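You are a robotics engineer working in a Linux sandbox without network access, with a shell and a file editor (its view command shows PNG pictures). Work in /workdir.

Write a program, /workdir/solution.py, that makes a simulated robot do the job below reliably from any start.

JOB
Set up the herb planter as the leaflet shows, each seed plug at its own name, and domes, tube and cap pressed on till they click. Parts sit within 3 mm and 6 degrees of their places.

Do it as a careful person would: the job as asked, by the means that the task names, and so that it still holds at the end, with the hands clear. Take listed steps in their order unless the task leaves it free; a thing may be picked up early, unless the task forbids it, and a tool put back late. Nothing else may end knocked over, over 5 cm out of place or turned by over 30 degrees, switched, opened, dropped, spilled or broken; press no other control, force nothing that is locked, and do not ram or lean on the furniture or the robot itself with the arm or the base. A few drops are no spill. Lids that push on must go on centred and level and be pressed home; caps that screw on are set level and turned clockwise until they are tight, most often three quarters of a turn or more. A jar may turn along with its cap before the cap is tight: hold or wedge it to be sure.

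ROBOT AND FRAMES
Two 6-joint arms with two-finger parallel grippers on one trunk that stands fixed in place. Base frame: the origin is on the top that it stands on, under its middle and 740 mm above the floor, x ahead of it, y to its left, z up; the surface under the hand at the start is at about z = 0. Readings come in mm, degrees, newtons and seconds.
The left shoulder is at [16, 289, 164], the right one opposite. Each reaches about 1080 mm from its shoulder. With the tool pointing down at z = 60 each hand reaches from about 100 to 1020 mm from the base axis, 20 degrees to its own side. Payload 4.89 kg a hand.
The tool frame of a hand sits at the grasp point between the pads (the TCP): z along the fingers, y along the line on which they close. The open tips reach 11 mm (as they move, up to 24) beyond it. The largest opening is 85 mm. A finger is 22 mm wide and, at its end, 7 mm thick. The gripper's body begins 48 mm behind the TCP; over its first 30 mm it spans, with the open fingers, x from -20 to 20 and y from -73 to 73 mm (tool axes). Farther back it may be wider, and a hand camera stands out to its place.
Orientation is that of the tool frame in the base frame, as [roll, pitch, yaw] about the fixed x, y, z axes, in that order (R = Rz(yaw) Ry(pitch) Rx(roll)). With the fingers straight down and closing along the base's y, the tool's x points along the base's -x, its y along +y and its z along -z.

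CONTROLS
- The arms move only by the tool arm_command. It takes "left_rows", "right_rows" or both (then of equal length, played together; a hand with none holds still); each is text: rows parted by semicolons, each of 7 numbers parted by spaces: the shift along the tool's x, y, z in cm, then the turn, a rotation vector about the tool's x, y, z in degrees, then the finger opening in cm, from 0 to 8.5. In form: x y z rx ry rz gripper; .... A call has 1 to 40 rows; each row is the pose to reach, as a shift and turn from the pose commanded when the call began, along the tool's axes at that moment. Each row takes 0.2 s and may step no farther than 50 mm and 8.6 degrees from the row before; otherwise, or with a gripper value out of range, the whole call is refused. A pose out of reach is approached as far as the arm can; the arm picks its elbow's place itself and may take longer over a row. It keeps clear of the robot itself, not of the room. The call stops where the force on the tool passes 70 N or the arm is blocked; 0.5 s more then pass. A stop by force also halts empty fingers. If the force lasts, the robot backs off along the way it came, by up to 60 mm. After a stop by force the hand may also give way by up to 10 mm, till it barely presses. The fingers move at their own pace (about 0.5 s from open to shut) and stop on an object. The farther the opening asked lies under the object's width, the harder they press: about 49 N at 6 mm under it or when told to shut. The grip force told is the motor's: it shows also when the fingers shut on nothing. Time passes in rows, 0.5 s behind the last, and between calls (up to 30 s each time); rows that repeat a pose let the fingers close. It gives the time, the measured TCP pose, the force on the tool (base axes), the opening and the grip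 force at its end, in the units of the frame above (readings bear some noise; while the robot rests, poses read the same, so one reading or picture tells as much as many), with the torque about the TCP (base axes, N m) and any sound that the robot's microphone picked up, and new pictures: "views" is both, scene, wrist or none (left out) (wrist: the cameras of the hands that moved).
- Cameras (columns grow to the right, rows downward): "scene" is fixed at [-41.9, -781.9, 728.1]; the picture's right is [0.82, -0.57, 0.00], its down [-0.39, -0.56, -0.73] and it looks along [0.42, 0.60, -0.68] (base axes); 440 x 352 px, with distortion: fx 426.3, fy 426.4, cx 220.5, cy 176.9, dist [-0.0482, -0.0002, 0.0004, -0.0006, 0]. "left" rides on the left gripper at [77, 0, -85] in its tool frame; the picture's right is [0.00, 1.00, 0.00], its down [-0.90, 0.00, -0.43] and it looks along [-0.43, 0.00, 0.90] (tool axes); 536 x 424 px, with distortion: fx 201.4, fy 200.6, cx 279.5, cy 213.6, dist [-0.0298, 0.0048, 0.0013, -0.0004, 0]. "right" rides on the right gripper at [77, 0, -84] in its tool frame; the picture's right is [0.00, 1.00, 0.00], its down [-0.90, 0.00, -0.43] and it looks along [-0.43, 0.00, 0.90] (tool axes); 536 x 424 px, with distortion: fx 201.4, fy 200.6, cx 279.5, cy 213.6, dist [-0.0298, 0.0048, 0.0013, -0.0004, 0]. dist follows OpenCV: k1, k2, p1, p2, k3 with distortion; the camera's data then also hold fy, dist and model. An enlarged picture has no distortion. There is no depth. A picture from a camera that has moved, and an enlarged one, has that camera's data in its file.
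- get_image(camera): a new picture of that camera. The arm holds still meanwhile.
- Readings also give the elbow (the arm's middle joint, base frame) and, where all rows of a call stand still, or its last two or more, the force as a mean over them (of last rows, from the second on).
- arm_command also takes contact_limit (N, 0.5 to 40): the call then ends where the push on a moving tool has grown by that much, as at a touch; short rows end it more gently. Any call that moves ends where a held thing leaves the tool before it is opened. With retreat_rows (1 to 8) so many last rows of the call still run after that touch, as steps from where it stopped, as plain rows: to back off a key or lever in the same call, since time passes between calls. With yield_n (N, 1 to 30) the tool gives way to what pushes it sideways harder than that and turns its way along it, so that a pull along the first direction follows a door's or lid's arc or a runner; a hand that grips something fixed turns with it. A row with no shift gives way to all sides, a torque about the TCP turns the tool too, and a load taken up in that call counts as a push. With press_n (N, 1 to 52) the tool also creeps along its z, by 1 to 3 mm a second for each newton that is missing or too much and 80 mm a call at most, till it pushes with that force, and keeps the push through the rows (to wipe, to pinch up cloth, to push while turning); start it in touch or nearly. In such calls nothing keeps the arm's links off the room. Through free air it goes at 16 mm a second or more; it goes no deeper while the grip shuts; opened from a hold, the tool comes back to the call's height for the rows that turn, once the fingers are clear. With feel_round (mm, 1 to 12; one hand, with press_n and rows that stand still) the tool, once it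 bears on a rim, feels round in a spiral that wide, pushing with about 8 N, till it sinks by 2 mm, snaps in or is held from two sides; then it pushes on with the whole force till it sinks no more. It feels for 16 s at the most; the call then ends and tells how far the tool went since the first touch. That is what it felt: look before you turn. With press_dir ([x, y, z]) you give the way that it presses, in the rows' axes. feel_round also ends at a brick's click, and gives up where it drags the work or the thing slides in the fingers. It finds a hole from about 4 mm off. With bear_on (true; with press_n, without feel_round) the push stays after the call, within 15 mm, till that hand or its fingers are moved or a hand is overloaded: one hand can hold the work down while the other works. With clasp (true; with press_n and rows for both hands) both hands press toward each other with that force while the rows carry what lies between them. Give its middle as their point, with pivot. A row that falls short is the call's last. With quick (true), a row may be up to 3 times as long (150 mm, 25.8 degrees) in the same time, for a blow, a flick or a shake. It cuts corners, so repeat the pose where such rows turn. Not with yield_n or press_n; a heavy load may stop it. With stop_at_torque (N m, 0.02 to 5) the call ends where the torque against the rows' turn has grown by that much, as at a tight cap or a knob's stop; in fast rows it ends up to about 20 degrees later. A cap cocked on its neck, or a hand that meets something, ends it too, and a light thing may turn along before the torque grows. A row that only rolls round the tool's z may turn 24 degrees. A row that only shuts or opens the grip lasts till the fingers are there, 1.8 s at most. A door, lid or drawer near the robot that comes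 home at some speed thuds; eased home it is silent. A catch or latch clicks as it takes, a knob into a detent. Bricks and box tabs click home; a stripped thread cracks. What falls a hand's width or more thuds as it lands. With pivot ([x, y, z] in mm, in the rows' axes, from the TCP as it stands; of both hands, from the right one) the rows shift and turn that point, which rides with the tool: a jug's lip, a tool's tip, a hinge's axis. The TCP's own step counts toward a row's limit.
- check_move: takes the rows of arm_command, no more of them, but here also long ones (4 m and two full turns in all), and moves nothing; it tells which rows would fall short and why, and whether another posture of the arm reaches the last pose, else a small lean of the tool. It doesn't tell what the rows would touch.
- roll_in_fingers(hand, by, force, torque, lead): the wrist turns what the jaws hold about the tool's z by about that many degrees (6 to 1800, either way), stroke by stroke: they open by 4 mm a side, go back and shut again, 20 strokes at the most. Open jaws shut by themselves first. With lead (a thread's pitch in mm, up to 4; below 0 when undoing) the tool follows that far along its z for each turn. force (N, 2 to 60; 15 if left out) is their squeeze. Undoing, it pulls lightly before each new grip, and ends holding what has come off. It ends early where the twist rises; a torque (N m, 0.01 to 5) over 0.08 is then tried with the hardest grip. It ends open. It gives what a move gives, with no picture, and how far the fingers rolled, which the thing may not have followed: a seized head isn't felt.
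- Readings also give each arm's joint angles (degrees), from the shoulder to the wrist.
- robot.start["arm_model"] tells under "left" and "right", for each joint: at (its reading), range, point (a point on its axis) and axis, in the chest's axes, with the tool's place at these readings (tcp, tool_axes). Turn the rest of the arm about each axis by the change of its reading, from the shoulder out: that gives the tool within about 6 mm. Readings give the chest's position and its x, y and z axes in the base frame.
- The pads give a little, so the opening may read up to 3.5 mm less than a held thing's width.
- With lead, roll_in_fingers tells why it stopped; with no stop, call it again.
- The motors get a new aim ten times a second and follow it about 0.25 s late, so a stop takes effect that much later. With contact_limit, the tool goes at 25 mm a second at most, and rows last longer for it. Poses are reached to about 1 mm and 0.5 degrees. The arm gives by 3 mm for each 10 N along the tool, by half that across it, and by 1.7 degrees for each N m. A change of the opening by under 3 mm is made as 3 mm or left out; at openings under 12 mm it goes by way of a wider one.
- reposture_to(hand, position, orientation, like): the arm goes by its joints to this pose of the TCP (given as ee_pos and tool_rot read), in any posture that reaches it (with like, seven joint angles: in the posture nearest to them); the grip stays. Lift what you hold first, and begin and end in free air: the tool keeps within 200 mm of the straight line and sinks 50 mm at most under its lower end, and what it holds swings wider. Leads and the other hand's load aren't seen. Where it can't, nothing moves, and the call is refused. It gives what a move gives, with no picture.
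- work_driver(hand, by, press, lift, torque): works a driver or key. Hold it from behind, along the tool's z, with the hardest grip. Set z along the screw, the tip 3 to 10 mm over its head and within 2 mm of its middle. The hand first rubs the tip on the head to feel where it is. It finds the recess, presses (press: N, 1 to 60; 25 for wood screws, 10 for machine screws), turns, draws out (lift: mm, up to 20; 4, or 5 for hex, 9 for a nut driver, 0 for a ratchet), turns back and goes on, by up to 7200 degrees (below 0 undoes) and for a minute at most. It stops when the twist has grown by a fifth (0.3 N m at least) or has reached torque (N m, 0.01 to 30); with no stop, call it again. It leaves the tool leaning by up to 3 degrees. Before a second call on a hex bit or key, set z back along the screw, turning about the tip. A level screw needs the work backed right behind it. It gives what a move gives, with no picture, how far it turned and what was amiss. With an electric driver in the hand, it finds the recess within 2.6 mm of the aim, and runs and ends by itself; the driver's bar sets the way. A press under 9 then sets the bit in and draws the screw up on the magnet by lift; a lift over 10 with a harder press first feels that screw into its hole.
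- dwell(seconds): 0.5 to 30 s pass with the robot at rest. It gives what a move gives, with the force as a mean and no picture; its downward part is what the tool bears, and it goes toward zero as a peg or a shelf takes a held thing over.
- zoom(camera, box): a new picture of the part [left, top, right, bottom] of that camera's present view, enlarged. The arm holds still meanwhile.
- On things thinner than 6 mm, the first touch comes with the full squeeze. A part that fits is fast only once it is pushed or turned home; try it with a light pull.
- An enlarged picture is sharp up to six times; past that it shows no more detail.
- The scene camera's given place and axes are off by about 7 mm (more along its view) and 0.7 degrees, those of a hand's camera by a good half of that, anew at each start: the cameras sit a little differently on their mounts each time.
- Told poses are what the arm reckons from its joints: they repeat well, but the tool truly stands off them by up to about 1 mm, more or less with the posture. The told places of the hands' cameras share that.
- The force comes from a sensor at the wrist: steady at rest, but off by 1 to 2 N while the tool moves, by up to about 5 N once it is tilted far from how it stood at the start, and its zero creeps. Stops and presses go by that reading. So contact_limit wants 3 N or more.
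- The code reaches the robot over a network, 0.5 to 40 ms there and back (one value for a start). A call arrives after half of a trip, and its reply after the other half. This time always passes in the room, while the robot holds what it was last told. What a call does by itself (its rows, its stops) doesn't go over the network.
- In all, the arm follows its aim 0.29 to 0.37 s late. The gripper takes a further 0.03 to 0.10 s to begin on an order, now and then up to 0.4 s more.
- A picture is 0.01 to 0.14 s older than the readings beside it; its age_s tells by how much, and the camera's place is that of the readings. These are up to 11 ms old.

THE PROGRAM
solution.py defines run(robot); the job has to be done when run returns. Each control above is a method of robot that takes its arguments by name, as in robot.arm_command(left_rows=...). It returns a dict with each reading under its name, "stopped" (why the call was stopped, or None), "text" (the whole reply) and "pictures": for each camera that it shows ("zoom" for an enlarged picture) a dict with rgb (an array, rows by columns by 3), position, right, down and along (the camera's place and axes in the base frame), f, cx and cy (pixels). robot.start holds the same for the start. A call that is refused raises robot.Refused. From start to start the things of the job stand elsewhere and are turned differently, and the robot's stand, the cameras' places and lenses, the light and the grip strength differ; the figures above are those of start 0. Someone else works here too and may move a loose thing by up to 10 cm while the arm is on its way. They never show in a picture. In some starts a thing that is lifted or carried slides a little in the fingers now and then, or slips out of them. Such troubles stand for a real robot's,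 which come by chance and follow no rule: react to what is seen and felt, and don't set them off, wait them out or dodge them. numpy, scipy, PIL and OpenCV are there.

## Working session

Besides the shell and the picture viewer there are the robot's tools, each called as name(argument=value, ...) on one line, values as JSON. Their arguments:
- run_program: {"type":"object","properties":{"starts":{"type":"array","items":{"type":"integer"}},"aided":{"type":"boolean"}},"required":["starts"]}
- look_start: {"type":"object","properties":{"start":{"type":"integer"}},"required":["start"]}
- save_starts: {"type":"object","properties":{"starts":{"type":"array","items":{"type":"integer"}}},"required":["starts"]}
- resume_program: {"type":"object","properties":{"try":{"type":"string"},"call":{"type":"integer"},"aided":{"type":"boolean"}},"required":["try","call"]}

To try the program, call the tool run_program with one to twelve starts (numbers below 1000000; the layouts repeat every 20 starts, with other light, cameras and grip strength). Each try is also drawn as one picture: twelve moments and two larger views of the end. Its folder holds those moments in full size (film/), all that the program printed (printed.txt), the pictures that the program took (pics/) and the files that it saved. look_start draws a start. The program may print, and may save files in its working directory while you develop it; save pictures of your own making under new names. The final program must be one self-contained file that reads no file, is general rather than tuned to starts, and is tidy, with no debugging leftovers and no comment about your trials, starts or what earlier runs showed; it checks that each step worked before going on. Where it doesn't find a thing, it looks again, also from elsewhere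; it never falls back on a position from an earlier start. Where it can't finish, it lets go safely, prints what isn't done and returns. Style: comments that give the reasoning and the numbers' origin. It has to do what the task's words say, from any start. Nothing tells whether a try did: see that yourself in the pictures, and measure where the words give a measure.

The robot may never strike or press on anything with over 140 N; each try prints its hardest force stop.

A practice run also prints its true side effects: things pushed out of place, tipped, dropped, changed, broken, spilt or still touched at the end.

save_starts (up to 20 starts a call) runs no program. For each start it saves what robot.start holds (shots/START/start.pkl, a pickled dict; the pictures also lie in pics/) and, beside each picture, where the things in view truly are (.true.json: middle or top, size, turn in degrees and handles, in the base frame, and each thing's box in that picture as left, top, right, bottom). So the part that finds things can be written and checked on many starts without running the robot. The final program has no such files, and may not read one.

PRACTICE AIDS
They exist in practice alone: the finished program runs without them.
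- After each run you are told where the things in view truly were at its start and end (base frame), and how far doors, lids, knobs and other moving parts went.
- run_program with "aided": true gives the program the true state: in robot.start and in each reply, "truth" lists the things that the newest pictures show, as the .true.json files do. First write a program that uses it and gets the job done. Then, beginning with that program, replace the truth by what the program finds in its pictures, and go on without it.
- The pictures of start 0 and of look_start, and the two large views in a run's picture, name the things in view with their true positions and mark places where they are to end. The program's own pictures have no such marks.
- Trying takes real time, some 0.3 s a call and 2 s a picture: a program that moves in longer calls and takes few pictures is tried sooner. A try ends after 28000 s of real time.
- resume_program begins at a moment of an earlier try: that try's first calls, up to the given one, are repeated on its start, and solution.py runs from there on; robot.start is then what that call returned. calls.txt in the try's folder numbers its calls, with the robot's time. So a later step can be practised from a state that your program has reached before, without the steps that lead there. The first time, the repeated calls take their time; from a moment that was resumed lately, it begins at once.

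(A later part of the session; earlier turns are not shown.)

```bash
cd /workdir && sed -n 1,420p solution.py
```

```text
"""Sets up the herb planter in the leaflet's order: float, deck, three cups, three seed plugs,
three domes, tube, cap.

Every part is found by its colour in a picture of a hand camera and then measured by fitting
the outline of its shape to the picture's edges. The same fit calibrates the cameras, tells how
a part lies in the fingers and checks each step. Such a fit is rated from 0 to 1: an outline on
real edges gets 0.4 or more and one on mere grain about 0.1, so the thresholds lie in between.

Lengths are in mm, angles in degrees, forces in N; poses are 4 x 4 matrices, in the base frame
unless said otherwise.
"""
import itertools
from collections import namedtuple

import cv2
import numpy as np
from numpy.linalg import inv as inverse
from scipy.optimize import least_squares
from scipy.spatial import cKDTree
from scipy.spatial.transform import Rotation

# ------------------------------------------------------------------------------- geometry

X, Y, UP = np.eye(3)


def unit(v):
    return v / (np.linalg.norm(v, axis=-1, keepdims=True) + 1e-12)


def turn(vector):
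    """Rotation matrix of a rotation vector in degrees."""
    return cv2.Rodrigues(np.radians(np.asarray(vector, float)))[0]


def turn_of(matrix):
    return Rotation.from_matrix(matrix).as_rotvec(degrees=True)


def pose(position=(0, 0, 0), rotation=np.eye(3)):
    result = np.eye(4)
    result[:3, :3], result[:3, 3] = rotation, position
    return result


def apply(p, points):
    return np.asarray(points, float) @ p[:3, :3].T + p[:3, 3]


def shifted(p, by):
    return pose(p[:3, 3] + by, p[:3, :3])


def nudged(p, x, about=(0, 0, 0)):
    """The pose shifted by x[:3] and turned by x[3:] about one of its own points."""
    centre, rotation = apply(p, about), turn(x[3:6])
    return pose(centre + x[:3] - rotation @ centre, rotation) @ p


def heading(v):
    return np.degrees(np.arctan2(v[1], v[0]))


def angle(a, b):
    return np.degrees(np.arccos(np.clip(unit(a) @ unit(b), -1, 1)))


def wrap(degrees, middle=0.0, period=360.0):
    return (degrees - middle + period / 2) % period - period / 2 + middle


def swing(a, b):
    """The least rotation that takes direction a to direction b."""
    axis = np.cross(a, b)
    if np.linalg.norm(axis) < 1e-9:
        axis = np.cross(a, X if abs(a[0]) < 0.9 else Y)
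    return turn(unit(axis) * angle(a, b))


def apart(a, b):
    """Distance of two points as seen from above."""
    return float(np.hypot(a[0] - b[0], a[1] - b[1]))


# --------------------------------------------------------------------------------- shapes
# All sizes are the kit's own, measured on enlarged pictures. A shape's origin is the middle
# of its foot and its z points up when it stands as in the leaflet. Faces coloured "shade" get
# most of their light from their surroundings, so nothing is expected of their colour.

class Shape:
    """Points on a solid's edges (for the outline) and on its faces (for the colours)."""
    YAWS = range(0, 360, 5)  # the turns in which it is sought

    def __init__(self, height, radius):
        self.height, self.radius = height, radius
        self.middle = np.array([0, 0, height / 2])
        self.reach = float(np.hypot(radius, height / 2))
        self.edges = np.zeros((0, 4, 3))  # point, tangent and the normals of the two faces
        self.sharp = np.zeros(0, bool)    # a blunt edge shows only as part of the silhouette
        self.skin = np.zeros((0, 2, 3))   # point and normal
        self.colours = np.zeros(0, "U8")

    def contains(self, p):
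        return np.zeros(p.shape[:-1], bool)

    def surface(self):
        """Points that stand for the solid when the hand's clearance is reckoned."""
        return np.concatenate([self.edges[self.sharp, 0], self.skin[:, 0]])

    def add_edges(self, points, tangent, normal_a, normal_b, sharp=True):
        new = np.stack(np.broadcast_arrays(points, tangent, normal_a, normal_b), 1)
        self.edges = np.concatenate([self.edges, new])
        self.sharp = np.append(self.sharp, np.full(len(new), sharp))

    def add_skin(self, points, normal, colour):
        self.skin = np.concatenate([self.skin, np.stack(np.broadcast_arrays(points, normal), 1)])
        self.colours = np.append(self.colours, np.full(len(points), colour))

    def add_line(self, a, b, normal_a, normal_b, pitch=4.0):
        a, b = np.array(a, float), np.array(b, float)
        count = max(2, round(np.linalg.norm(b - a) / pitch))
        along = (np.arange(count)[:, None] + 0.5) / count
        self.add_edges(a + along * (b - a), unit(b - a), normal_a, normal_b)

    def add_rectangle(self, half_x, half_y, z, face, outward=1):
        for s in (-1, 1):
            self.add_line((-half_x, s * half_y, z), (half_x, s * half_y, z), face, outward * s * Y)
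            self.add_line((s * half_x, -half_y, z), (s * half_x, half_y, z), face, outward * s * X, 2.5)

    def outline(self, eye):
        """Points and tangents of the edges that face an eye given in the shape's frame."""
        view = eye - self.edges[:, 0]
        a, b = ((view * self.edges[:, k]).sum(1) > 0 for k in (2, 3))
        shown = (a != b) | (a & self.sharp)
        return self.edges[shown, 0], self.edges[shown, 1]


def spokes(count, phase=0.0):
    a = (np.arange(count) + phase) * 2 * np.pi / count
    return np.stack([np.cos(a), np.sin(a), 0 * a], 1)


class Turned(Shape):
    """A round part. Its section runs anticlockwise: (radius, height, colour up to the next)."""
    YAWS = range(0, 360, 18)  # when it lies on its side
    CELLS = 4  # per mm, in the raster of the section

    def __init__(self, *section):
        corners = np.array([s[:2] for s in section], float)
        super().__init__(corners[:, 1].max(), corners[:, 0].max())
        self.corners = corners
        sides = np.roll(corners, -1, 0) - corners
        normals = unit(sides[:, ::-1] * [1, -1])
        for k, (r, z, colour) in enumerate(section):
            before, after, length = normals[k - 1], normals[k], np.linalg.norm(sides[k])
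            convex = before[0] * after[1] - before[1] * after[0] > -1e-6
            painted = colour != section[k - 1][2]
            if r > 0 and (convex or painted):
                out = spokes(int(np.clip(3 * r, 16, 60)))
                self.add_edges(r * out + z * UP, np.cross(UP, out), before[0] * out + before[1] * UP,
                               after[0] * out + after[1] * UP, painted or before @ after < 0.75)
            if after[0] > 0.2:  # an outer wall: its silhouette is one of 48 lines up the wall
                out, count = spokes(48), max(1, round(length / 2.5))
                for t in (np.arange(count) + 0.5) / count:
                    at = corners[k] + t * sides[k]
                    faces = [after[0] * spokes(48, s) + after[1] * UP for s in (-0.5, 0.5)]
                    self.add_edges(at[0] * out + at[1] * UP, unit(sides[k, 0] * out + sides[k, 1] * UP),
                                   *faces, sharp=False)
            count = max(1, round(length / 6))
            for t in (np.arange(count) + 0.5) / count:
                at = corners[k] + t * sides[k]
                if at[0] > 0 and length > 2:
                    out = spokes(max(5, round(at[0])), t)
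                    self.add_skin(at[0] * out + at[1] * UP, after[0] * out + after[1] * UP, colour)
        raster = np.zeros((int(self.CELLS * self.height) + 3, int(self.CELLS * self.radius) + 3), np.uint8)
        cv2.fillPoly(raster, [np.round(corners * self.CELLS).astype(np.int32) + [0, 1]], 1)
        self.raster = cv2.erode(raster, np.ones((5, 5), np.uint8)) > 0  # so that no edge hides itself

    def contains(self, p):
        row = np.clip(p[..., 2] * self.CELLS + 1.5, 0, self.raster.shape[0] - 1)
        column = np.minimum(np.hypot(p[..., 0], p[..., 1]) * self.CELLS + 0.5, self.raster.shape[1] - 1)
        return self.raster[row.astype(int), column.astype(int)]


CUP_HOLES = (-84.0, -22.0, 40.0)  # along the deck, from its middle
WELL = 90.0                       # the float's well, and the tube's hole above it
PIN = 118.0                       # the trough's two pins and their holes in the deck


class Deck(Shape):
    HOLES = [(x, 20.1) for x in CUP_HOLES] + [(WELL, 12.2), (-PIN, 3.2), (PIN, 3.2)]

    def __init__(self):
        super().__init__(12.0, 129.0)
        self.add_rectangle(125.9, 28.1, 11.9, UP)
        self.add_rectangle(125.9, 28.1, 0.1, -UP)
        for x, r in self.HOLES:
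            out = spokes(int(np.clip(2.5 * r, 16, 48)))
            for z, face in ((12, UP), (0, -UP)):
                self.add_edges(r * out + [x, 0, z], np.cross(UP, out), face, -out)
        grid = np.array(list(itertools.product(np.linspace(-123, 123, 31), (-25, -12, 0, 12, 25), [6])))
        for face in (UP, -UP):
            self.add_skin(grid[self.contains(grid)] + 6 * face, face, "wood")

    @staticmethod
    def label(hole):
        """Points on the coloured strip that carries a cup hole's name."""
        return np.array([(hole + x, -24.5, 12) for x in range(-20, 21, 4)], float)

    def contains(self, p):
        solid = np.all(np.abs(p - self.middle) < (125.5, 27.5, 5.5), -1)
        for x, r in self.HOLES:
            solid &= np.hypot(p[..., 0] - x, p[..., 1]) > r + 0.5
        return solid


class Trough(Shape):
    YAWS = range(0, 180, 5)  # its ends differ only by the well inside

    def __init__(self):
        super().__init__(70.0, 135.0)
        self.add_rectangle(125.8, 32, 68.6, UP)  # the rim's edges are rounded, so they look lower
        self.add_rectangle(110, 26, 68.6, UP, outward=-1)
        self.add_rectangle(125.8, 32, 10.5, -UP)  # where the walls stand on the plinth
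        for sx, sy in itertools.product((-1, 1), repeat=2):
            self.add_line((sx * 125.6, sy * 31.7, 12), (sx * 125.6, sy * 31.7, 67), sx * X, sy * Y)
        for s in (-1, 1):
            self.add_skin(np.linspace((-122, s * 29, 70), (122, s * 29, 70), 24), UP, "white")
            self.add_skin(np.linspace((s * 120, -22, 70), (s * 120, 22, 70), 6), UP, "white")
            for z in (25, 45, 62):
                self.add_skin(np.linspace((-122, s * 32, z), (122, s * 32, z), 20), s * Y, "shade")
                self.add_skin(np.linspace((s * 126, -26, z), (s * 126, 26, z), 5), s * X, "shade")
            self.add_skin(np.linspace((-129, s * 48, 10), (129, s * 48, 10), 26), UP, "wood")

    def contains(self, p):
        x, y, z = np.abs(p[..., 0]), np.abs(p[..., 1]), p[..., 2]
        return (x < 125.2) & (y < 31.3) & (z < 68) & ((x > 110.5) | (y > 26.5) | (z < 15))


class Tray(Shape):
    YAWS = range(-9, 10, 3)  # trays and leaflet stand about square to the table

    def __init__(self):
        super().__init__(14.0, 210.0)
        self.add_rectangle(159, 134, 14, UP)
        grid = itertools.product(np.linspace(-150, 150, 7), np.linspace(-125, 125, 7), [4])
        self.add_skin(np.array(list(grid)), UP, "sage")


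class Leaflet(Shape):
    """The card's printed face, which leans back from its origin at the front edge."""
    YAWS, LEAN = range(-6, 7, 2), 0.47

    def __init__(self):
        super().__init__(265.0, 210.0)
        front, top = unit(np.array([-1, 0, self.LEAN])), 265 * np.array([self.LEAN, 0, 1])
        self.add_line((0, -210, 0), (0, 210, 0), front, front)
        for y in (-210, 210):
            self.add_line(y * Y, y * Y + top / 3, front, front)
        for z in (0.02, 0.3):
            self.add_skin(np.linspace(-205 * Y, 205 * Y, 24) + z * top, front, "paper")
        self.middle, self.top = np.zeros(3), top

    def surface(self):
        return np.array([y * Y + z * self.top for y in range(-210, 211, 14) for z in np.linspace(0, 1, 21)])


class Assembly(Shape):
    """Several (shape, pose) as one solid."""

    def __init__(self, members):
        super().__init__(max(p[2, 3] + shape.height for shape, p in members), members[0][0].radius)
        self.members = members
        for shape, p in members:
            self.add_edges(apply(p, shape.edges[:, 0]), *(shape.edges[:, k] @ p[:3, :3].T for k in (1, 2, 3)),
                           shape.sharp)
            self.add_skin(apply(p, shape.skin[:, 0]), shape.skin[:, 1] @ p[:3, :3].T, shape.colours)


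def pieces(solids):
    """A list of (shape, pose) with its assemblies taken apart."""
    return [(piece, p @ q) for shape, p in solids for piece, q in getattr(shape, "members", [(shape, np.eye(4))])]


def plug_shape(colour):
    return Turned((0, 0, "dark"), (11.6, 0, "dark"), (13.4, 3.7, "dark"), (13.6, 25.8, colour),
                  (13.6, 50, colour), (0, 50, colour))


DECK, TROUGH, TRAY, LEAFLET = Deck(), Trough(), Tray(), Leaflet()
WELL_RING = Turned((16, 0, "white"), (19, 0, "white"), (19, 11, "white"), (16, 11, "white"))
FLOAT = Turned((0, 0, "wood"), (14.8, 0, "wood"), (14.9, 21.6, "wood"), (3.1, 23, "shade"),
               (3.1, 78, "red"), (5.9, 78, "red"), (6, 92.5, "red"), (3, 98, "red"), (0, 98, "red"))
CUP = Turned((0, 0, "clay"), (15.8, 0, "clay"), (19.5, 30, "clay"), (19.6, 41.5, "clay"), (23.5, 41.5, "clay"),
             (23.5, 55.5, "clay"), (20.6, 55.5, "clay"), (19.6, 60.5, "clay"), (16.5, 60.5, "shade"),
             (15, 22, "shade"), (0, 22, "shade"))
DOME = Turned((0, 0, "glass"), (23.5, 0, "glass"), (23.4, 19.5, "glass"), (21.9, 26.3, "glass"), (20.3, 29.1, "glass"),
              (16.6, 32.3, "glass"), (11.8, 34.6, "glass"), (6, 36, "glass"), (0, 36.5, "glass"))
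TUBE = Turned((8.6, 0, "pine"), (12, 0, "pine"), (12, 10, "pine"), (16, 10, "pine"), (16, 22, "pine"),
              (11.8, 22, "glass"), (11.8, 56, "glass"), (8.4, 55.5, "shade"))
CAP = Turned((12.5, 0, "blue"), (15.5, 0, "blue"), (15.5, 15, "blue"), (13.5, 17, "blue"),
             (0, 17, "blue"), (0, 9, "blue"), (12.5, 9, "blue"))
PLUGS = {"green": plug_shape("green"), "purple": plug_shape("purple"), "yellow": plug_shape("yellow")}


def tip_length(opening):
    """How far the fingertips reach beyond the TCP: they swing on 57 mm links, from 11 to 24 mm."""
    return float(np.sqrt(57.15 ** 2 - (opening / 2 - 5) ** 2) - 32.4)


class Gripper:
    """The fingers and their linkage as a solid in the tool frame."""
    middle, reach = np.array([0, 0, -30.0]), 105.0

    def __init__(self, opening):
        self.half, self.tip = opening / 2, tip_length(opening)

    def boxes(self):
        """Low and high corners, for the side y > 0: pad, finger, linkage and body."""
        half, tip = self.half, self.tip
        return np.array([[(-11.5, half, tip - 40), (11.5, half + 8, tip + 0.5)],
                         [(-8, half + 7, tip - 40), (8, half + 15, tip - 4)],
                         [(-15, half, tip - 60), (15, half + 27, tip - 38)],
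                         [(-20, max(half - 28, 0), tip - 85), (20, half + 32, tip - 46)],
                         [(-20, 0, -80), (20, 65, -48)]])

    def bulk(self):
        """The same with the camera and the wrist, both drawn generously."""
        return np.concatenate([self.boxes(), [[(20, 0, -135), (105, 50, -58)], [(-62, 0, -330), (62, 62, -85)]]])

    def corners(self):
        return np.array([(x, side * high[1], z) for low, high in self.bulk()
                         for x in (low[0], high[0]) for side in (-1, 1) for z in (low[2], high[2])])

    def distances(self, points):
        folded = np.column_stack([points[:, 0], np.abs(points[:, 1]), points[:, 2]])[:, None]
        low, high = self.bulk().transpose(1, 0, 2)
        return np.linalg.norm(folded - np.clip(folded, low, high), axis=2).min(1)

    def contains(self, p):
        x, y, z = np.abs(p[..., 0]), np.abs(p[..., 1]), p[..., 2]
        solid = np.zeros(x.shape, bool)
        for low, high in self.boxes():
            solid |= (x < high[0]) & (y > low[1] - 0.7) & (y < high[1]) & (z > low[2]) & (z < high[2])
        return solid & (y > np.interp(z, (-56, self.tip - 46), (-1, self.half - 0.7)))  # the links slant inward


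# ---------------------------------------------------------------------- fitting outlines

class View:
    """An enlarged (so undistorted) picture of a hand camera, with the hand's pose."""

    def __init__(self, picture, tool, opening, correction):
        self.rgb, self.f = picture["rgb"], picture["f"]
        self.centre = np.array([picture["cx"], picture["cy"]])
        axes = np.array([picture["right"], picture["down"], picture["along"]]).T
        self.camera = pose(picture["position"], axes) @ correction
        self.tool, self.gripper = tool, Gripper(opening)
        self.smooth = cv2.GaussianBlur(self.rgb.astype(np.float32), (0, 0), 1.0)
        self.shades = shades(self.smooth)
        self.grain = np.percentile(np.linalg.norm(self.shades[2:] - self.shades[:-2], axis=2), 35) / 2
        self.masks = {}

    @property
    def eye(self):
        return self.camera[:3, 3]

    def pixels(self, in_camera):
        return in_camera[..., :2] / np.maximum(in_camera[..., 2:], 1.0) * self.f + self.centre

    def project(self, points):
        return self.pixels(apply(inverse(self.camera), points))

    def on_plane(self, pixels, z):
        """Where the rays through these pixels meet the level plane at height z."""
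        flat = (np.asarray(pixels, float) - self.centre) / self.f
        rays = np.concatenate([flat, np.ones_like(flat[..., :1])], -1) @ self.camera[:3, :3].T
        return self.eye + rays * (z - self.eye[2]) / np.minimum(rays[..., 2:], -1e-3)

    def within(self, pixels, margin=2):
        size = np.array(self.rgb.shape[1::-1])
        return np.all((pixels > margin) & (pixels < size - 1 - margin), -1)

    def sees(self, points, solids=()):
        """Which points lie in the picture, hidden neither by the hand nor by a (shape, pose)."""
        return self.within(self.project(points)) & unhidden(self.eye, points, [(self.gripper, self.tool), *solids])

    def steps_across(self, pixels, normals, reach):
        """Offsets (pixels) and strengths (0 to 1) of the edges met along the normals."""
        offsets = np.arange(-reach - 2, reach + 3.0)
        along = normals[:, ::-1] * [1, -1]
        lines = pixels[:, None] + offsets[:, None] * normals[:, None]
        strips = [sample(self.smooth, lines + s * along[:, None]) for s in (-2, 0, 2)]
        mean = sum(strips) / 3
        slope, contrast = (np.linalg.norm(v[:, 2:] - v[:, :-2], axis=2) / 2 for v in (mean, shades(mean)))
        left, mid, right = slope[:, :-2], slope[:, 1:-1], slope[:, 2:]
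        peak = (mid > left) & (mid >= right)
        fraction = np.where(peak, (right - left) / (2 * np.maximum(2 * mid - left - right, 1e-9)), 0)
        askew = np.linalg.norm(shades(strips[2]) - shades(strips[0]), axis=2)[:, 2:-2] / 4
        height = np.maximum(contrast[:, 1:-1] - askew - self.grain, 0)
        return offsets[2:-2] + fraction, peak * height / (height + 2 * self.grain + 0.006)


def unhidden(eye, points, solids):
    """Which points no (shape, pose) hides from an eye."""
    seen = np.ones(len(points), bool)
    rays = unit(eye - points)
    for shape, p in pieces(solids):
        start, way = apply(inverse(p), points), rays @ p[:3, :3]
        nearest = ((shape.middle - start) * way).sum(1)
        half = shape.reach ** 2 - ((start + nearest[:, None] * way - shape.middle) ** 2).sum(1)
        cut = np.flatnonzero(seen & (half > 0))
        half = np.sqrt(half[cut])
        first = np.maximum(nearest[cut] - half, 0.7)
        steps = np.linspace(first, np.clip(nearest[cut] + half, first, first + 170), 70, axis=1)
        seen[cut] = ~shape.contains(start[cut, None] + steps[..., None] * way[cut, None]).any(1)
    return seen


def shades(rgb):
```

```bash
cd /workdir && sed -n 420,860p solution.py
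```

```text
def shades(rgb):
    """Brightness, redness and yellowness in logarithms, where a step between two surfaces is as
    high in the shade as in the light. Hue counts more, because shadows leave it nearly alone."""
    return np.log(rgb + 25) @ np.array([[1 / 3, 1.5, 0.5], [1 / 3, -1.5, 0.5], [1 / 3, 0, -1]], np.float32)


def sample(image, pixels):
    """Bilinear values at a two-dimensional array of pixel places."""
    return cv2.remap(image, pixels.astype(np.float32), None, cv2.INTER_LINEAR, borderMode=cv2.BORDER_REPLICATE)


class Outlines:
    """The visible outline points of a model, the edges near them and how the points move with
    the model's parameters x. model(x) lists (view, shape, pose); all offsets are in mm."""

    def __init__(self, model, x, free, reach, hiders):
        now = model(x)
        varied = [model(x + 0.02 * np.eye(len(x))[k]) for k in free]
        slopes, sizes, weights, found = [], [], [], []
        for n, (view, shape, p) in enumerate(now):
            points, tangents = shape.outline(apply(inverse(p), view.eye))
            solids = [(s, q) for v, s, q in now if v is view] + list(hiders)
            seen = view.sees(apply(p, points), solids)
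            if not seen.any():
                continue
            points, tangents = points[seen], tangents[seen]
            pixels = view.project(apply(p, points))
            normals = unit(view.project(apply(p, points + 0.1 * tangents)) - pixels)[:, ::-1] * [1, -1]
            size = apply(inverse(view.camera) @ p, points)[:, 2] / view.f
            offset, strength = view.steps_across(pixels, normals, int(np.clip(reach / size.mean(), 4, 70)))
            best = np.argsort(-strength, axis=1)[:, :8]
            found.append([np.take_along_axis(a, best, 1) for a in (offset * size[:, None], strength)])
            moves = [((view.project(apply(v[n][2], points)) - pixels) * normals).sum(1) for v in varied]
            slopes.append(np.reshape(moves, (len(free), len(points))).T * size[:, None] / 0.02)
            sizes.append(size)
            # Points that crowd together, as on a rim seen edge-on, share one vote.
            crowd = cKDTree(pixels).query_ball_point(pixels, max(2.0, 1.5 / size.mean()), return_length=True)
            weights.append(1 / crowd)
        self.count = sum(map(len, sizes))
        if self.count:
            self.slopes, self.pixel = np.concatenate(slopes), np.concatenate(sizes)
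            self.offset, self.strength = np.concatenate(found, axis=1)
            self.weight = np.concatenate(weights) / sum(map(sum, weights))

    def nearest(self, moved, width):
        """For each point, its best edge's offset and how well that edge backs it."""
        width = np.maximum(width, 0.8 * self.pixel)[:, None]
        backing = self.strength * np.exp(-0.5 * ((self.offset - moved[:, None]) / width) ** 2)
        rows, best = np.arange(self.count), backing.argmax(1)
        return self.offset[rows, best], backing[rows, best]

    def search(self, x, spread, reach):
        """The step that lays most points on edges, by narrowing random search: parts have
        several rims close together, on which a descent alone would settle wrongly."""
        random = np.random.default_rng(0)
        steps = random.normal(size=(1200, len(x))) * spread
        steps[0] = 0
        for width in np.geomspace(reach / 5, max(0.2, 0.8 * self.pixel.mean()), 5):
            grid = np.linspace(-reach - 2 * width, reach + 2 * width, int(4 * reach / width) + 9)
            table = (self.strength[..., None]
                     * np.exp(-0.5 * ((self.offset[..., None] - grid) / width) ** 2)).max(1)
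            cells = np.clip((steps @ self.slopes.T - grid[0]) / (grid[1] - grid[0]) + 0.5, 0, len(grid) - 1)
            score = table[np.arange(self.count), cells.astype(int)] @ self.weight
            elite = steps[np.argsort(0.002 * (((x + steps) / spread) ** 2).sum(1) - score)[:30]]
            # Long jumps, mostly along the ways in which few points move, such as a bar's length.
            firmness, ways = np.linalg.eigh((self.slopes * spread).T @ (self.slopes * spread) / self.count)
            lengths = random.standard_t(2, size=(900, len(x))) / np.sqrt(firmness * 2 * len(x) / width ** 2 + 6)
            jitter = lengths @ ways.T * spread
            steps = np.concatenate([elite, np.repeat(elite, 30, 0) + jitter])
        return elite[0]

    def descend(self, x, spread):
        """The least-squares step onto the nearest edges, held back by the expected spread."""
        step = np.zeros(len(x))
        for width in (0.5, 0.4, 0.3, 0.25, 0.25, 0.25):
            offset, backing = self.nearest(self.slopes @ step, width)
            weighted = self.slopes.T * backing / np.maximum(0.5, self.pixel) ** 2
            step = np.linalg.solve(weighted @ self.slopes + np.diag(1 / spread ** 2),
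                                   weighted @ offset - x / spread ** 2)
        return step

    def match(self, step):
        """How well edges back the outline (0 to 1) in the direction where they do so least: a bar
        that has slid along itself still matches on its long sides."""
        across, backing = self.slopes[:, :2], self.nearest(self.slopes @ step, 0.35)[1]
        whole, backed = ((across.T * weight) @ across for weight in (self.weight, self.weight * backing))
        return float(np.linalg.eigvals(np.linalg.solve(whole + 1e-3 * np.eye(2), backed)).real.min())


def fit(model, spread, reach, hiders=()):
    """Parameters that lay the model's outlines on the pictures' edges, and the match (0 to 1).

    The first two shift it across the view. All are expected within about `spread` of zero (0
    fixes one); edges are sought up to `reach` mm away; hiders are other solids in the scene."""
    spread = np.asarray(spread, float)
    free, x = np.flatnonzero(spread), np.zeros(len(spread))
    for scale in (1.0, 0.35, 0.0, 0.0):
        span = max(scale * reach, 1.5)
        outlines = Outlines(model, x, free, span, hiders)
        if outlines.count < 20:
            return x, 0.0
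        step = (outlines.search(x[free] * scale, spread[free] * scale, span) if scale
                else outlines.descend(x[free], spread[free]))
        x[free] += step
    return x, outlines.match(step)


def fit_pose(views, shape, guess, spread, reach, hiders=()):
    """One shape's pose near a guess; spread is for its shift and turn along the base axes."""
    x, match = fit(lambda x: [(v, shape, nudged(guess, x, shape.middle)) for v in views], spread, reach, hiders)
    return nudged(guess, x, shape.middle), match


def calibrate(views, shape, guess):
    """A camera's correction and a standing shape's pose, from views with differently turned hand.

    A view that cuts off one end of the shape can mistake the edges at the other, so five views
    that agree to 1.5 mm will do. Without them, as when the shape was moved, it gives None."""
    marks = []
    shifts = np.array(list(itertools.product(range(-32, 33, 2), range(-32, 33, 2), (-10, -5, 0, 5, 10))), float)
    for view in views:
        seen = shifted(guess, shifts[slide(view, shape, guess, shifts).argmax()])
        seen, _ = fit_pose([view], shape, seen, [2, 2, 4, 0.5, 0.5, 1], 8)
        seen, match = fit_pose([view], shape, seen, [1, 1, 1, 0.5, 0.5, 0.5], 2)
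        points = shape.outline(apply(inverse(seen), view.eye))[0]
        points = points[view.sees(apply(seen, points), [(shape, seen)])]
        if match > 0.35:
            marks.append((view, points, view.project(apply(seen, points))))

    def placed(view, x):  # correcting the camera is the same as moving the shape the other way
        return view.camera @ inverse(view.camera @ pose(x[:3], turn(x[3:6]))) @ nudged(guess, x[6:])

    def errors(x, kept):
        return [(v.project(apply(placed(v, x), points)) - pixels) * v.eye[2] / v.f for v, points, pixels in kept]

    def residuals(x, kept):
        return np.concatenate([x / spread, *(e.ravel() / 2 for e in errors(x, kept))])

    # The mount is off by about 5 mm and 0.5 degrees; the shape stands flat on the table.
    spread = np.array([5, 5, 6, 0.5, 0.5, 0.5, 10, 10, 0.01, 0.01, 0.01, 2])
    for kept in (some for count in range(len(marks), 4, -1) for some in itertools.combinations(marks, count)):
        x = least_squares(residuals, 0 * spread, args=(kept,)).x
        if max(np.linalg.norm(e.mean(0)) for e in errors(x, kept)) < 1.5:
            x += fit(lambda more: [(v, shape, placed(v, x + more)) for v in views], spread / 4, 1.5)[0]
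            return pose(x[:3], turn(x[3:6])), nudged(guess, x[6:])
    return None


# ------------------------------------------------------------------------ finding things

# Hue, saturation and value of each material, wide enough for the cameras' casts and for shade.
PAINTS = {
    "red": ((-15, 13), (0.45, 1), (0.25, 1)), "clay": ((5, 24), (0.6, 1), (0.08, 1)),
    "wood": ((22, 37), (0.22, 0.92), (0.03, 1)), "yellow": ((39, 56), (0.5, 1), (0.22, 1)),
    "green": ((76, 135), (0.36, 1), (0.1, 1)), "pine": ((78, 175), (0.19, 1), (0.03, 0.52)),
    "blue": ((196, 232), (0.15, 1), (0.08, 1)), "purple": ((245, 325), (0.2, 1), (0.08, 1)),
    "white": ((-30, 330), (0, 0.3), (0.22, 1)), "glass": ((-30, 330), (0, 0.27), (0.22, 1)),
    "dark": ((-30, 330), (0, 1), (0, 0.22)), "sage": ((36, 185), (0.05, 0.55), (0.08, 1)),
    "paper": ((-30, 330), (0, 0.34), (0.1, 1)),
}
# The colour by which each round part is first noticed.
KEYS = {FLOAT: "red", CUP: "clay", DOME: "glass", TUBE: "glass", CAP: "blue",
        **{shape: colour for colour, shape in PLUGS.items()}}


def disc(radius):
    return cv2.getStructuringElement(cv2.MORPH_ELLIPSE, (2 * int(radius) + 1,) * 2)


def painted(view, colour):
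    """Mask of the pixels that may show this material."""
    if colour not in view.masks:
        hsv = cv2.cvtColor(view.smooth / 255, cv2.COLOR_RGB2HSV)
        hsv[..., 0] = wrap(hsv[..., 0], 150)
        mask = cv2.inRange(hsv, *np.array(PAINTS[colour], float).T.copy()) // 255
        lettering = disc(4 if colour in PLUGS else 0)
        view.masks[colour] = cv2.morphologyEx(mask, cv2.MORPH_CLOSE, lettering)
    return view.masks[colour]


def paleness(view):
    """Clear plastic has no colour, but whatever lies behind it looks lighter and bluer."""
    return np.log(view.smooth[..., 2] + 25) - 0.6 * np.log(view.smooth[..., 0] + 25)


def noticed(view, colour):
    """Mask of the patches of a key colour."""
    mask = painted(view, colour)
    if colour == "glass":
        pale = np.clip(80 * paleness(view), 0, 255).astype(np.uint8)
        around = cv2.medianBlur(pale, min(int(60 * view.f / view.eye[2]), 120) * 2 + 1)
        mask = mask & (pale > around + 4.0)
    return cv2.morphologyEx(mask, cv2.MORPH_OPEN, disc(2))


def facing_skin(view, shape, p, hiders):
    """The points of a shape's faces that a camera sees, and their colours."""
    points = apply(p, shape.skin[:, 0])
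    toward = (shape.skin[:, 1] @ p[:3, :3].T * unit(view.eye - points)).sum(1)
    shown = np.flatnonzero((toward > 0.3) & (shape.colours != "shade"))
    shown = shown[unhidden(view.eye, points[shown], [(shape, p), *hiders])]
    return points[shown], shape.colours[shown]


def colour_match(view, shape, p, hiders=()):
    """The share of a shape's visible faces that show their colour; each material counts."""
    points, colours = facing_skin(view, shape, p, hiders)
    seen = view.sees(points)
    column, row = view.project(points[seen]).round().astype(int).T
    shares, weights = [], []
    for colour in np.unique(colours[seen]):
        own = colours[seen] == colour
        shares.append(painted(view, colour)[row[own], column[own]].mean())
        weights.append(np.sqrt(own.sum()))
    return float(np.average(shares, weights=weights)) if shares else 0.0


def stands_out(view, shape, p):
    """The share of the way round a part's key colour where that colour ends."""
    pixels = view.project(apply(p, shape.skin[shape.colours == KEYS[shape], 0]))
    ways = spokes(24)[:, :2]
    brim = pixels[(pixels @ ways.T).argmax(0)]
    per_mm = view.f / apply(inverse(view.camera) @ p, shape.middle)[2]
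    inner, outer = 0.75 * brim + 0.25 * brim.mean(0), brim + ways * (3 * per_mm + 2)
    if KEYS[shape] == "glass":
        within, without = sample(paleness(view), np.stack([inner, outer]))
        return float(np.mean(within > without + 0.02))
    return 1 - float(sample(painted(view, KEYS[shape]), outer[None]).mean())


def likeness(view, shape, p, match, hiders=()):
    """How sure it is (0 to 1) that a fitted outline belongs to this very shape."""
    whole = min(1.0, view.sees(apply(p, shape.skin[::3, 0]), hiders).mean() / 0.7)
    return match * whole * colour_match(view, shape, p, hiders) * (stands_out(view, shape, p) if shape in KEYS else 1)


def edge_field(view):
    """Each pixel's edge as a vector at twice its normal's angle, so that opposite normals agree
    and crossing ones cancel; its length saturates at 1."""
    if "edges" not in view.masks:
        dx, dy = (cv2.Sobel(view.shades, cv2.CV_32F, *order, scale=1 / 8) for order in ((1, 0), (0, 1)))
        xx, yy, xy = (dx * dx).sum(2), (dy * dy).sum(2), (dx * dy).sum(2)
        field = np.dstack([xx - yy, 2 * xy]) / (xx + yy + (2 * view.grain + 0.008) ** 2)[..., None]
        view.masks["edges"] = cv2.GaussianBlur(field, (0, 0), 1.0)
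    return view.masks["edges"]


def slide(view, shape, p, shifts):
    """How well outline and colours agree with the picture for the pose under each shift."""
    def cells(points):
        at = apply(inverse(view.camera), points).astype(np.float32) + moves[:, None]
        column, row = (np.clip(at[..., k] / at[..., 2] * view.f + (view.centre[k] + 0.5), 0,
                               view.rgb.shape[1 - k] - 1).astype(np.int32) for k in (0, 1))
        return row * view.rgb.shape[1] + column

    moves = (shifts @ view.camera[:3, :3]).astype(np.float32)
    points, tangents = shape.outline(apply(inverse(p), view.eye))
    some = slice(None, None, len(points) // 130 + 1)
    points, tangents = apply(p, points[some]), tangents[some] @ p[:3, :3].T
    shown = unhidden(view.eye, points, [(shape, p)])
    tx, ty = unit(view.project(points + 0.1 * tangents) - view.project(points))[shown].T
    field = edge_field(view).reshape(-1, 2)[cells(points[shown])]
    edges = (field[..., 0] @ (ty * ty - tx * tx) - field[..., 1] @ (2 * tx * ty)) / max(len(tx), 1)
    points, colours = facing_skin(view, shape, p, [])
    shares, weights = [], []
    for colour in np.unique(colours):
        own = points[colours == colour]
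        shares.append(painted(view, colour).ravel()[cells(own[::len(own) // 25 + 1])].mean(1))
        weights.append(np.sqrt(len(own)))
    return edges * (np.average(shares, 0, weights) if shares else 0)


def zones(view, shape, allowed):
    """Groups of pixels at which a shape's middle is worth trying."""
    if shape in KEYS:
        near = cv2.dilate(noticed(view, KEYS[shape]), disc(0.5 * shape.height * view.f / view.eye[2]))
        groups = cv2.connectedComponents(near)[1]
    else:
        groups = np.ones(view.rgb.shape[:2], int)
    stride = 3 if shape in KEYS else 4
    for label in range(1, groups.max() + 1):
        pixels = np.argwhere(groups[::stride, ::stride] == label)[:, ::-1] * stride
        pixels = pixels[allowed(view.on_plane(pixels, shape.middle[2]))]
        tiles = (pixels - pixels.min(0, initial=10 ** 4)) // 180 @ [1, 10]  # the aspect changes little within one
        for tile in np.unique(tiles):
            yield pixels[tiles == tile]


def resting(shape, rotation, floor):
    """Height of the middle of a shape that lies so on a floor."""
    return floor - ((np.vstack([shape.edges[:, 0], np.zeros(3)]) - shape.middle) @ rotation[2]).min()


def attitudes(shape, tilts):
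    """Rotations to try: each tilt from upright, in each yaw that makes a difference."""
    return [turn(UP * yaw) @ turn(Y * tilt) for tilt in tilts
            for yaw in (shape.YAWS if tilt % 180 or shape not in KEYS else [0])]


def freedom(shape, p, shift, lift):
    """Spread of a fit. A round part that stands on an end stands plumb."""
    if shape in KEYS:
        return [shift, shift, lift] + [0 if abs(p[2, 2]) > 0.995 else 7] * 3
    return [shift, shift, lift] + ([4, 4, 2] if shape is DECK else [0, 0, 2])


def find(view, shape, allowed, tilts=(0,), floors=(0,), hiders=()):
    """Places where the picture seems to show a shape: (score, pose), the best first.

    allowed(points) tells where to seek; it may rest in any of the tilts on any of the floors."""
    found = []
    for pixels in zones(view, shape, allowed):
        tries = []
        for rotation, floor in itertools.product(attitudes(shape, tilts), floors):
            middles = view.on_plane(pixels, resting(shape, rotation, floor))
            p = pose(middles.mean(0) - rotation @ shape.middle, rotation)
            scores = slide(view, shape, p, middles - middles.mean(0))
            for _ in range(3):  # parts of a kind may stand together
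                best = scores.argmax()
                tries.append((scores[best], pixels[best], shifted(p, middles[best] - middles.mean(0))))
                scores[np.linalg.norm(middles - middles[best], axis=1) < 1.5 * shape.radius] = 0
        tries.sort(key=lambda t: -t[0])
        size = shape.radius * view.f / view.eye[2]
        for k, (score, pixel, p) in enumerate(tries):
            rivals = [t for t in tries[:k] if np.linalg.norm(t[1] - pixel) < size]
            alike = sum(abs(t[2][2, 2] - p[2, 2]) < 0.05 for t in rivals)
            if score < 0.15:
                break
            if alike < 2 and (not rivals or score > 0.7 * rivals[0][0]):
                p, match = fit_pose([view], shape, p, freedom(shape, p, 3, 4), 8, hiders)
                found.append((likeness(view, shape, p, match, hiders), p))
    return sorted(found, key=lambda f: -f[0])


def way_up(views, shape, guess, hiders):
    """A fallen round part's pose from close views. From afar a dome or a cap looks much the same
    either way up, so the fit is begun from all round, and the best starts are carried on."""
    middle = apply(guess, shape.middle)
    axes = [UP, -UP, *spokes(10), *unit(spokes(7) + UP), *unit(spokes(7) - UP)]
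    poses = [guess] + [pose(middle - axis * shape.middle[2], swing(UP, axis)) for axis in axes]
    ray = np.outer(range(-48, 49, 2), unit(views[0].eye - middle))  # the first view left its height open
    poses += [shifted(p, ray[sum(slide(view, shape, p, ray) for view in views[1:]).argmax()]) for p in poses[:3]]
    for shift, tilt, kept in ((3, 15, 8), (2, 8, 3), (1, 3, 1)):
        fits = [fit_pose(views, shape, p, [shift] * 3 + [tilt] * 3, 3 * shift, hiders) for p in poses]
        fits.sort(key=lambda f: -f[1] * colour_match(views[-1], shape, f[0], hiders))
        poses = [p for p, _ in fits[:kept]]
    return poses[0]


# ------------------------------------------------------------------------------ the hands

DOWN = np.diag([-1.0, 1.0, -1.0])
OPEN = 85.0         # the jaws' largest opening
LET_GO = 11.0       # opening by this much frees a part, pads' give and all, and clears its neighbours
MOST_ROWS = 40      # that one call takes
ROW_TURN = 8.3      # a row may turn by 8.6 degrees
HIGH = 340.0        # a TCP this high passes over everything: the leaflet is 265 mm tall
OWN_COLUMN = 290.0  # nearer to its first axis than this, a wrist would meet the arm's own base


class Setback(Exception):
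    """A step didn't go as planned; it is begun again from a new look."""


def facing(yaw, lean=0.0):
    """Fingers down, the camera toward the robot at yaw 0; a positive lean raises the camera."""
    return turn(UP * yaw) @ turn(Y * lean) @ DOWN


class Hand:
    """One arm with its gripper and camera, moved by poses in the base frame."""

    def __init__(self, robot, name):
        self.robot, self.name = robot, name
        self.side = 1 if name == "left" else -1
        self.base = np.array(robot.start["arm_model"][name]["point"][0]) * [1, 1, 0]
        self.clicked = False
        self.read(robot.start)
        self.aim, self.opening = self.tool, OPEN  # rows count from what was last commanded
        self.lens = robot.start["pictures"][name]
        self.correction = np.eye(4)  # from the camera's told pose to its true one
        self.mount = inverse(self.tool) @ View(self.lens, self.tool, self.width, self.correction).camera

    def read(self, reply):
        rotation = Rotation.from_euler("xyz", reply[self.name + "_tool_rot"], degrees=True)
        self.tool = pose(reply[self.name + "_ee_pos"], rotation.as_matrix())
        self.width, self.squeeze = reply[self.name + "_width"], reply[self.name + "_grip_force"]
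        self.stopped = reply["stopped"] or ""
        self.clicked |= any(sound in str(reply.get("heard")) for sound in ("snap", "click"))

    def coordinates(self, p):
        """Position, tilt and yaw. The yaw is counted from the arm's own heading, where the last
        joint is near mid-range, so that a path between two yaws never crosses its stop."""
        tilt = swing(-UP, p[:3, 2])
        yaw = wrap(heading(tilt.T @ -p[:3, 0]), heading(p[:3, 3] - self.base) + 15 * self.side)
        return np.concatenate([p[:3, 3], turn_of(tilt), [yaw]])

    def clear_of_base(self, point, least):
        """The point, moved outward if it is nearer than `least` to the arm's first axis."""
        return point + unit((point - self.base) * [1, 1, 0]) * max(0.0, least - apart(point, self.base))

    def path(self, start, goal, pace):
        """Poses a row apart on the straight way, bent outward round the arm's own base."""
        a, b = self.coordinates(start), self.coordinates(goal)
        least = min(apart(a, self.base), apart(b, self.base), OWN_COLUMN)
        turning = np.linalg.norm(b[3:6] - a[3:6]) + abs(b[6] - a[6])
        count = int(max(np.linalg.norm(b[:3] - a[:3]) / pace, turning / ROW_TURN)) + 1
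        return [pose(self.clear_of_base(c[:3], least), turn(c[3:6]) @ facing(c[6]))
                for c in np.linspace(a, b, count + 1)[1:]]

    def rows(self, poses):
        """The poses as the argument of arm_command or check_move."""
        rows, last = [], np.zeros(3)
        for step in inverse(self.aim) @ poses:
            vector = turn_of(step[:3, :3])  # carried on past half a turn, where it would wrap
            last = min(vector, vector - 360 * unit(vector), key=lambda v: np.linalg.norm(v - last))
            rows.append(" ".join(f"{n:.3f}" for n in (*step[:3, 3] / 10, *last, self.opening / 10)))
        return {self.name + "_rows": "; ".join(rows)}

    def reaches(self, *goals):
        """Whether the arm can go through these poses, from where it is."""
        poses = []
        for start, goal in zip((self.aim, *goals), goals):
            poses += self.path(start, goal, 35)[::-6][::-1]
        return "fall short" not in self.robot.check_move(**self.rows(poses))["text"]

    def send(self, poses, **options):
        """Makes one call; tells whether the hand got to the last pose."""
        self.read(self.robot.arm_command(**self.rows(poses), **options))
        self.aim = poses[-1]
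        off = np.concatenate([self.tool[:3, 3] - self.aim[:3, 3], turn_of(self.tool[:3, :3] @ self.aim[:3, :3].T)])
        # The commanded pose is never told. Friction scatters the measured one by half a
        # millimetre about it, so that is trusted in full only where the two have parted.
        parted = self.stopped or np.linalg.norm(off[:3]) > 1.2 or np.linalg.norm(off[3:]) > 0.5
        self.aim = nudged(self.aim, off * (1.0 if parted else 0.25))
        return np.linalg.norm(off[:3]) < 6 and np.linalg.norm(off[3:]) < 3

    def move(self, goal, opening=None, pace=35.0):
        """A move through free air; pace is in mm a row."""
        self.opening = self.opening if opening is None else min(opening, OPEN)
        poses = self.path(self.aim, goal, pace) + [goal]
```

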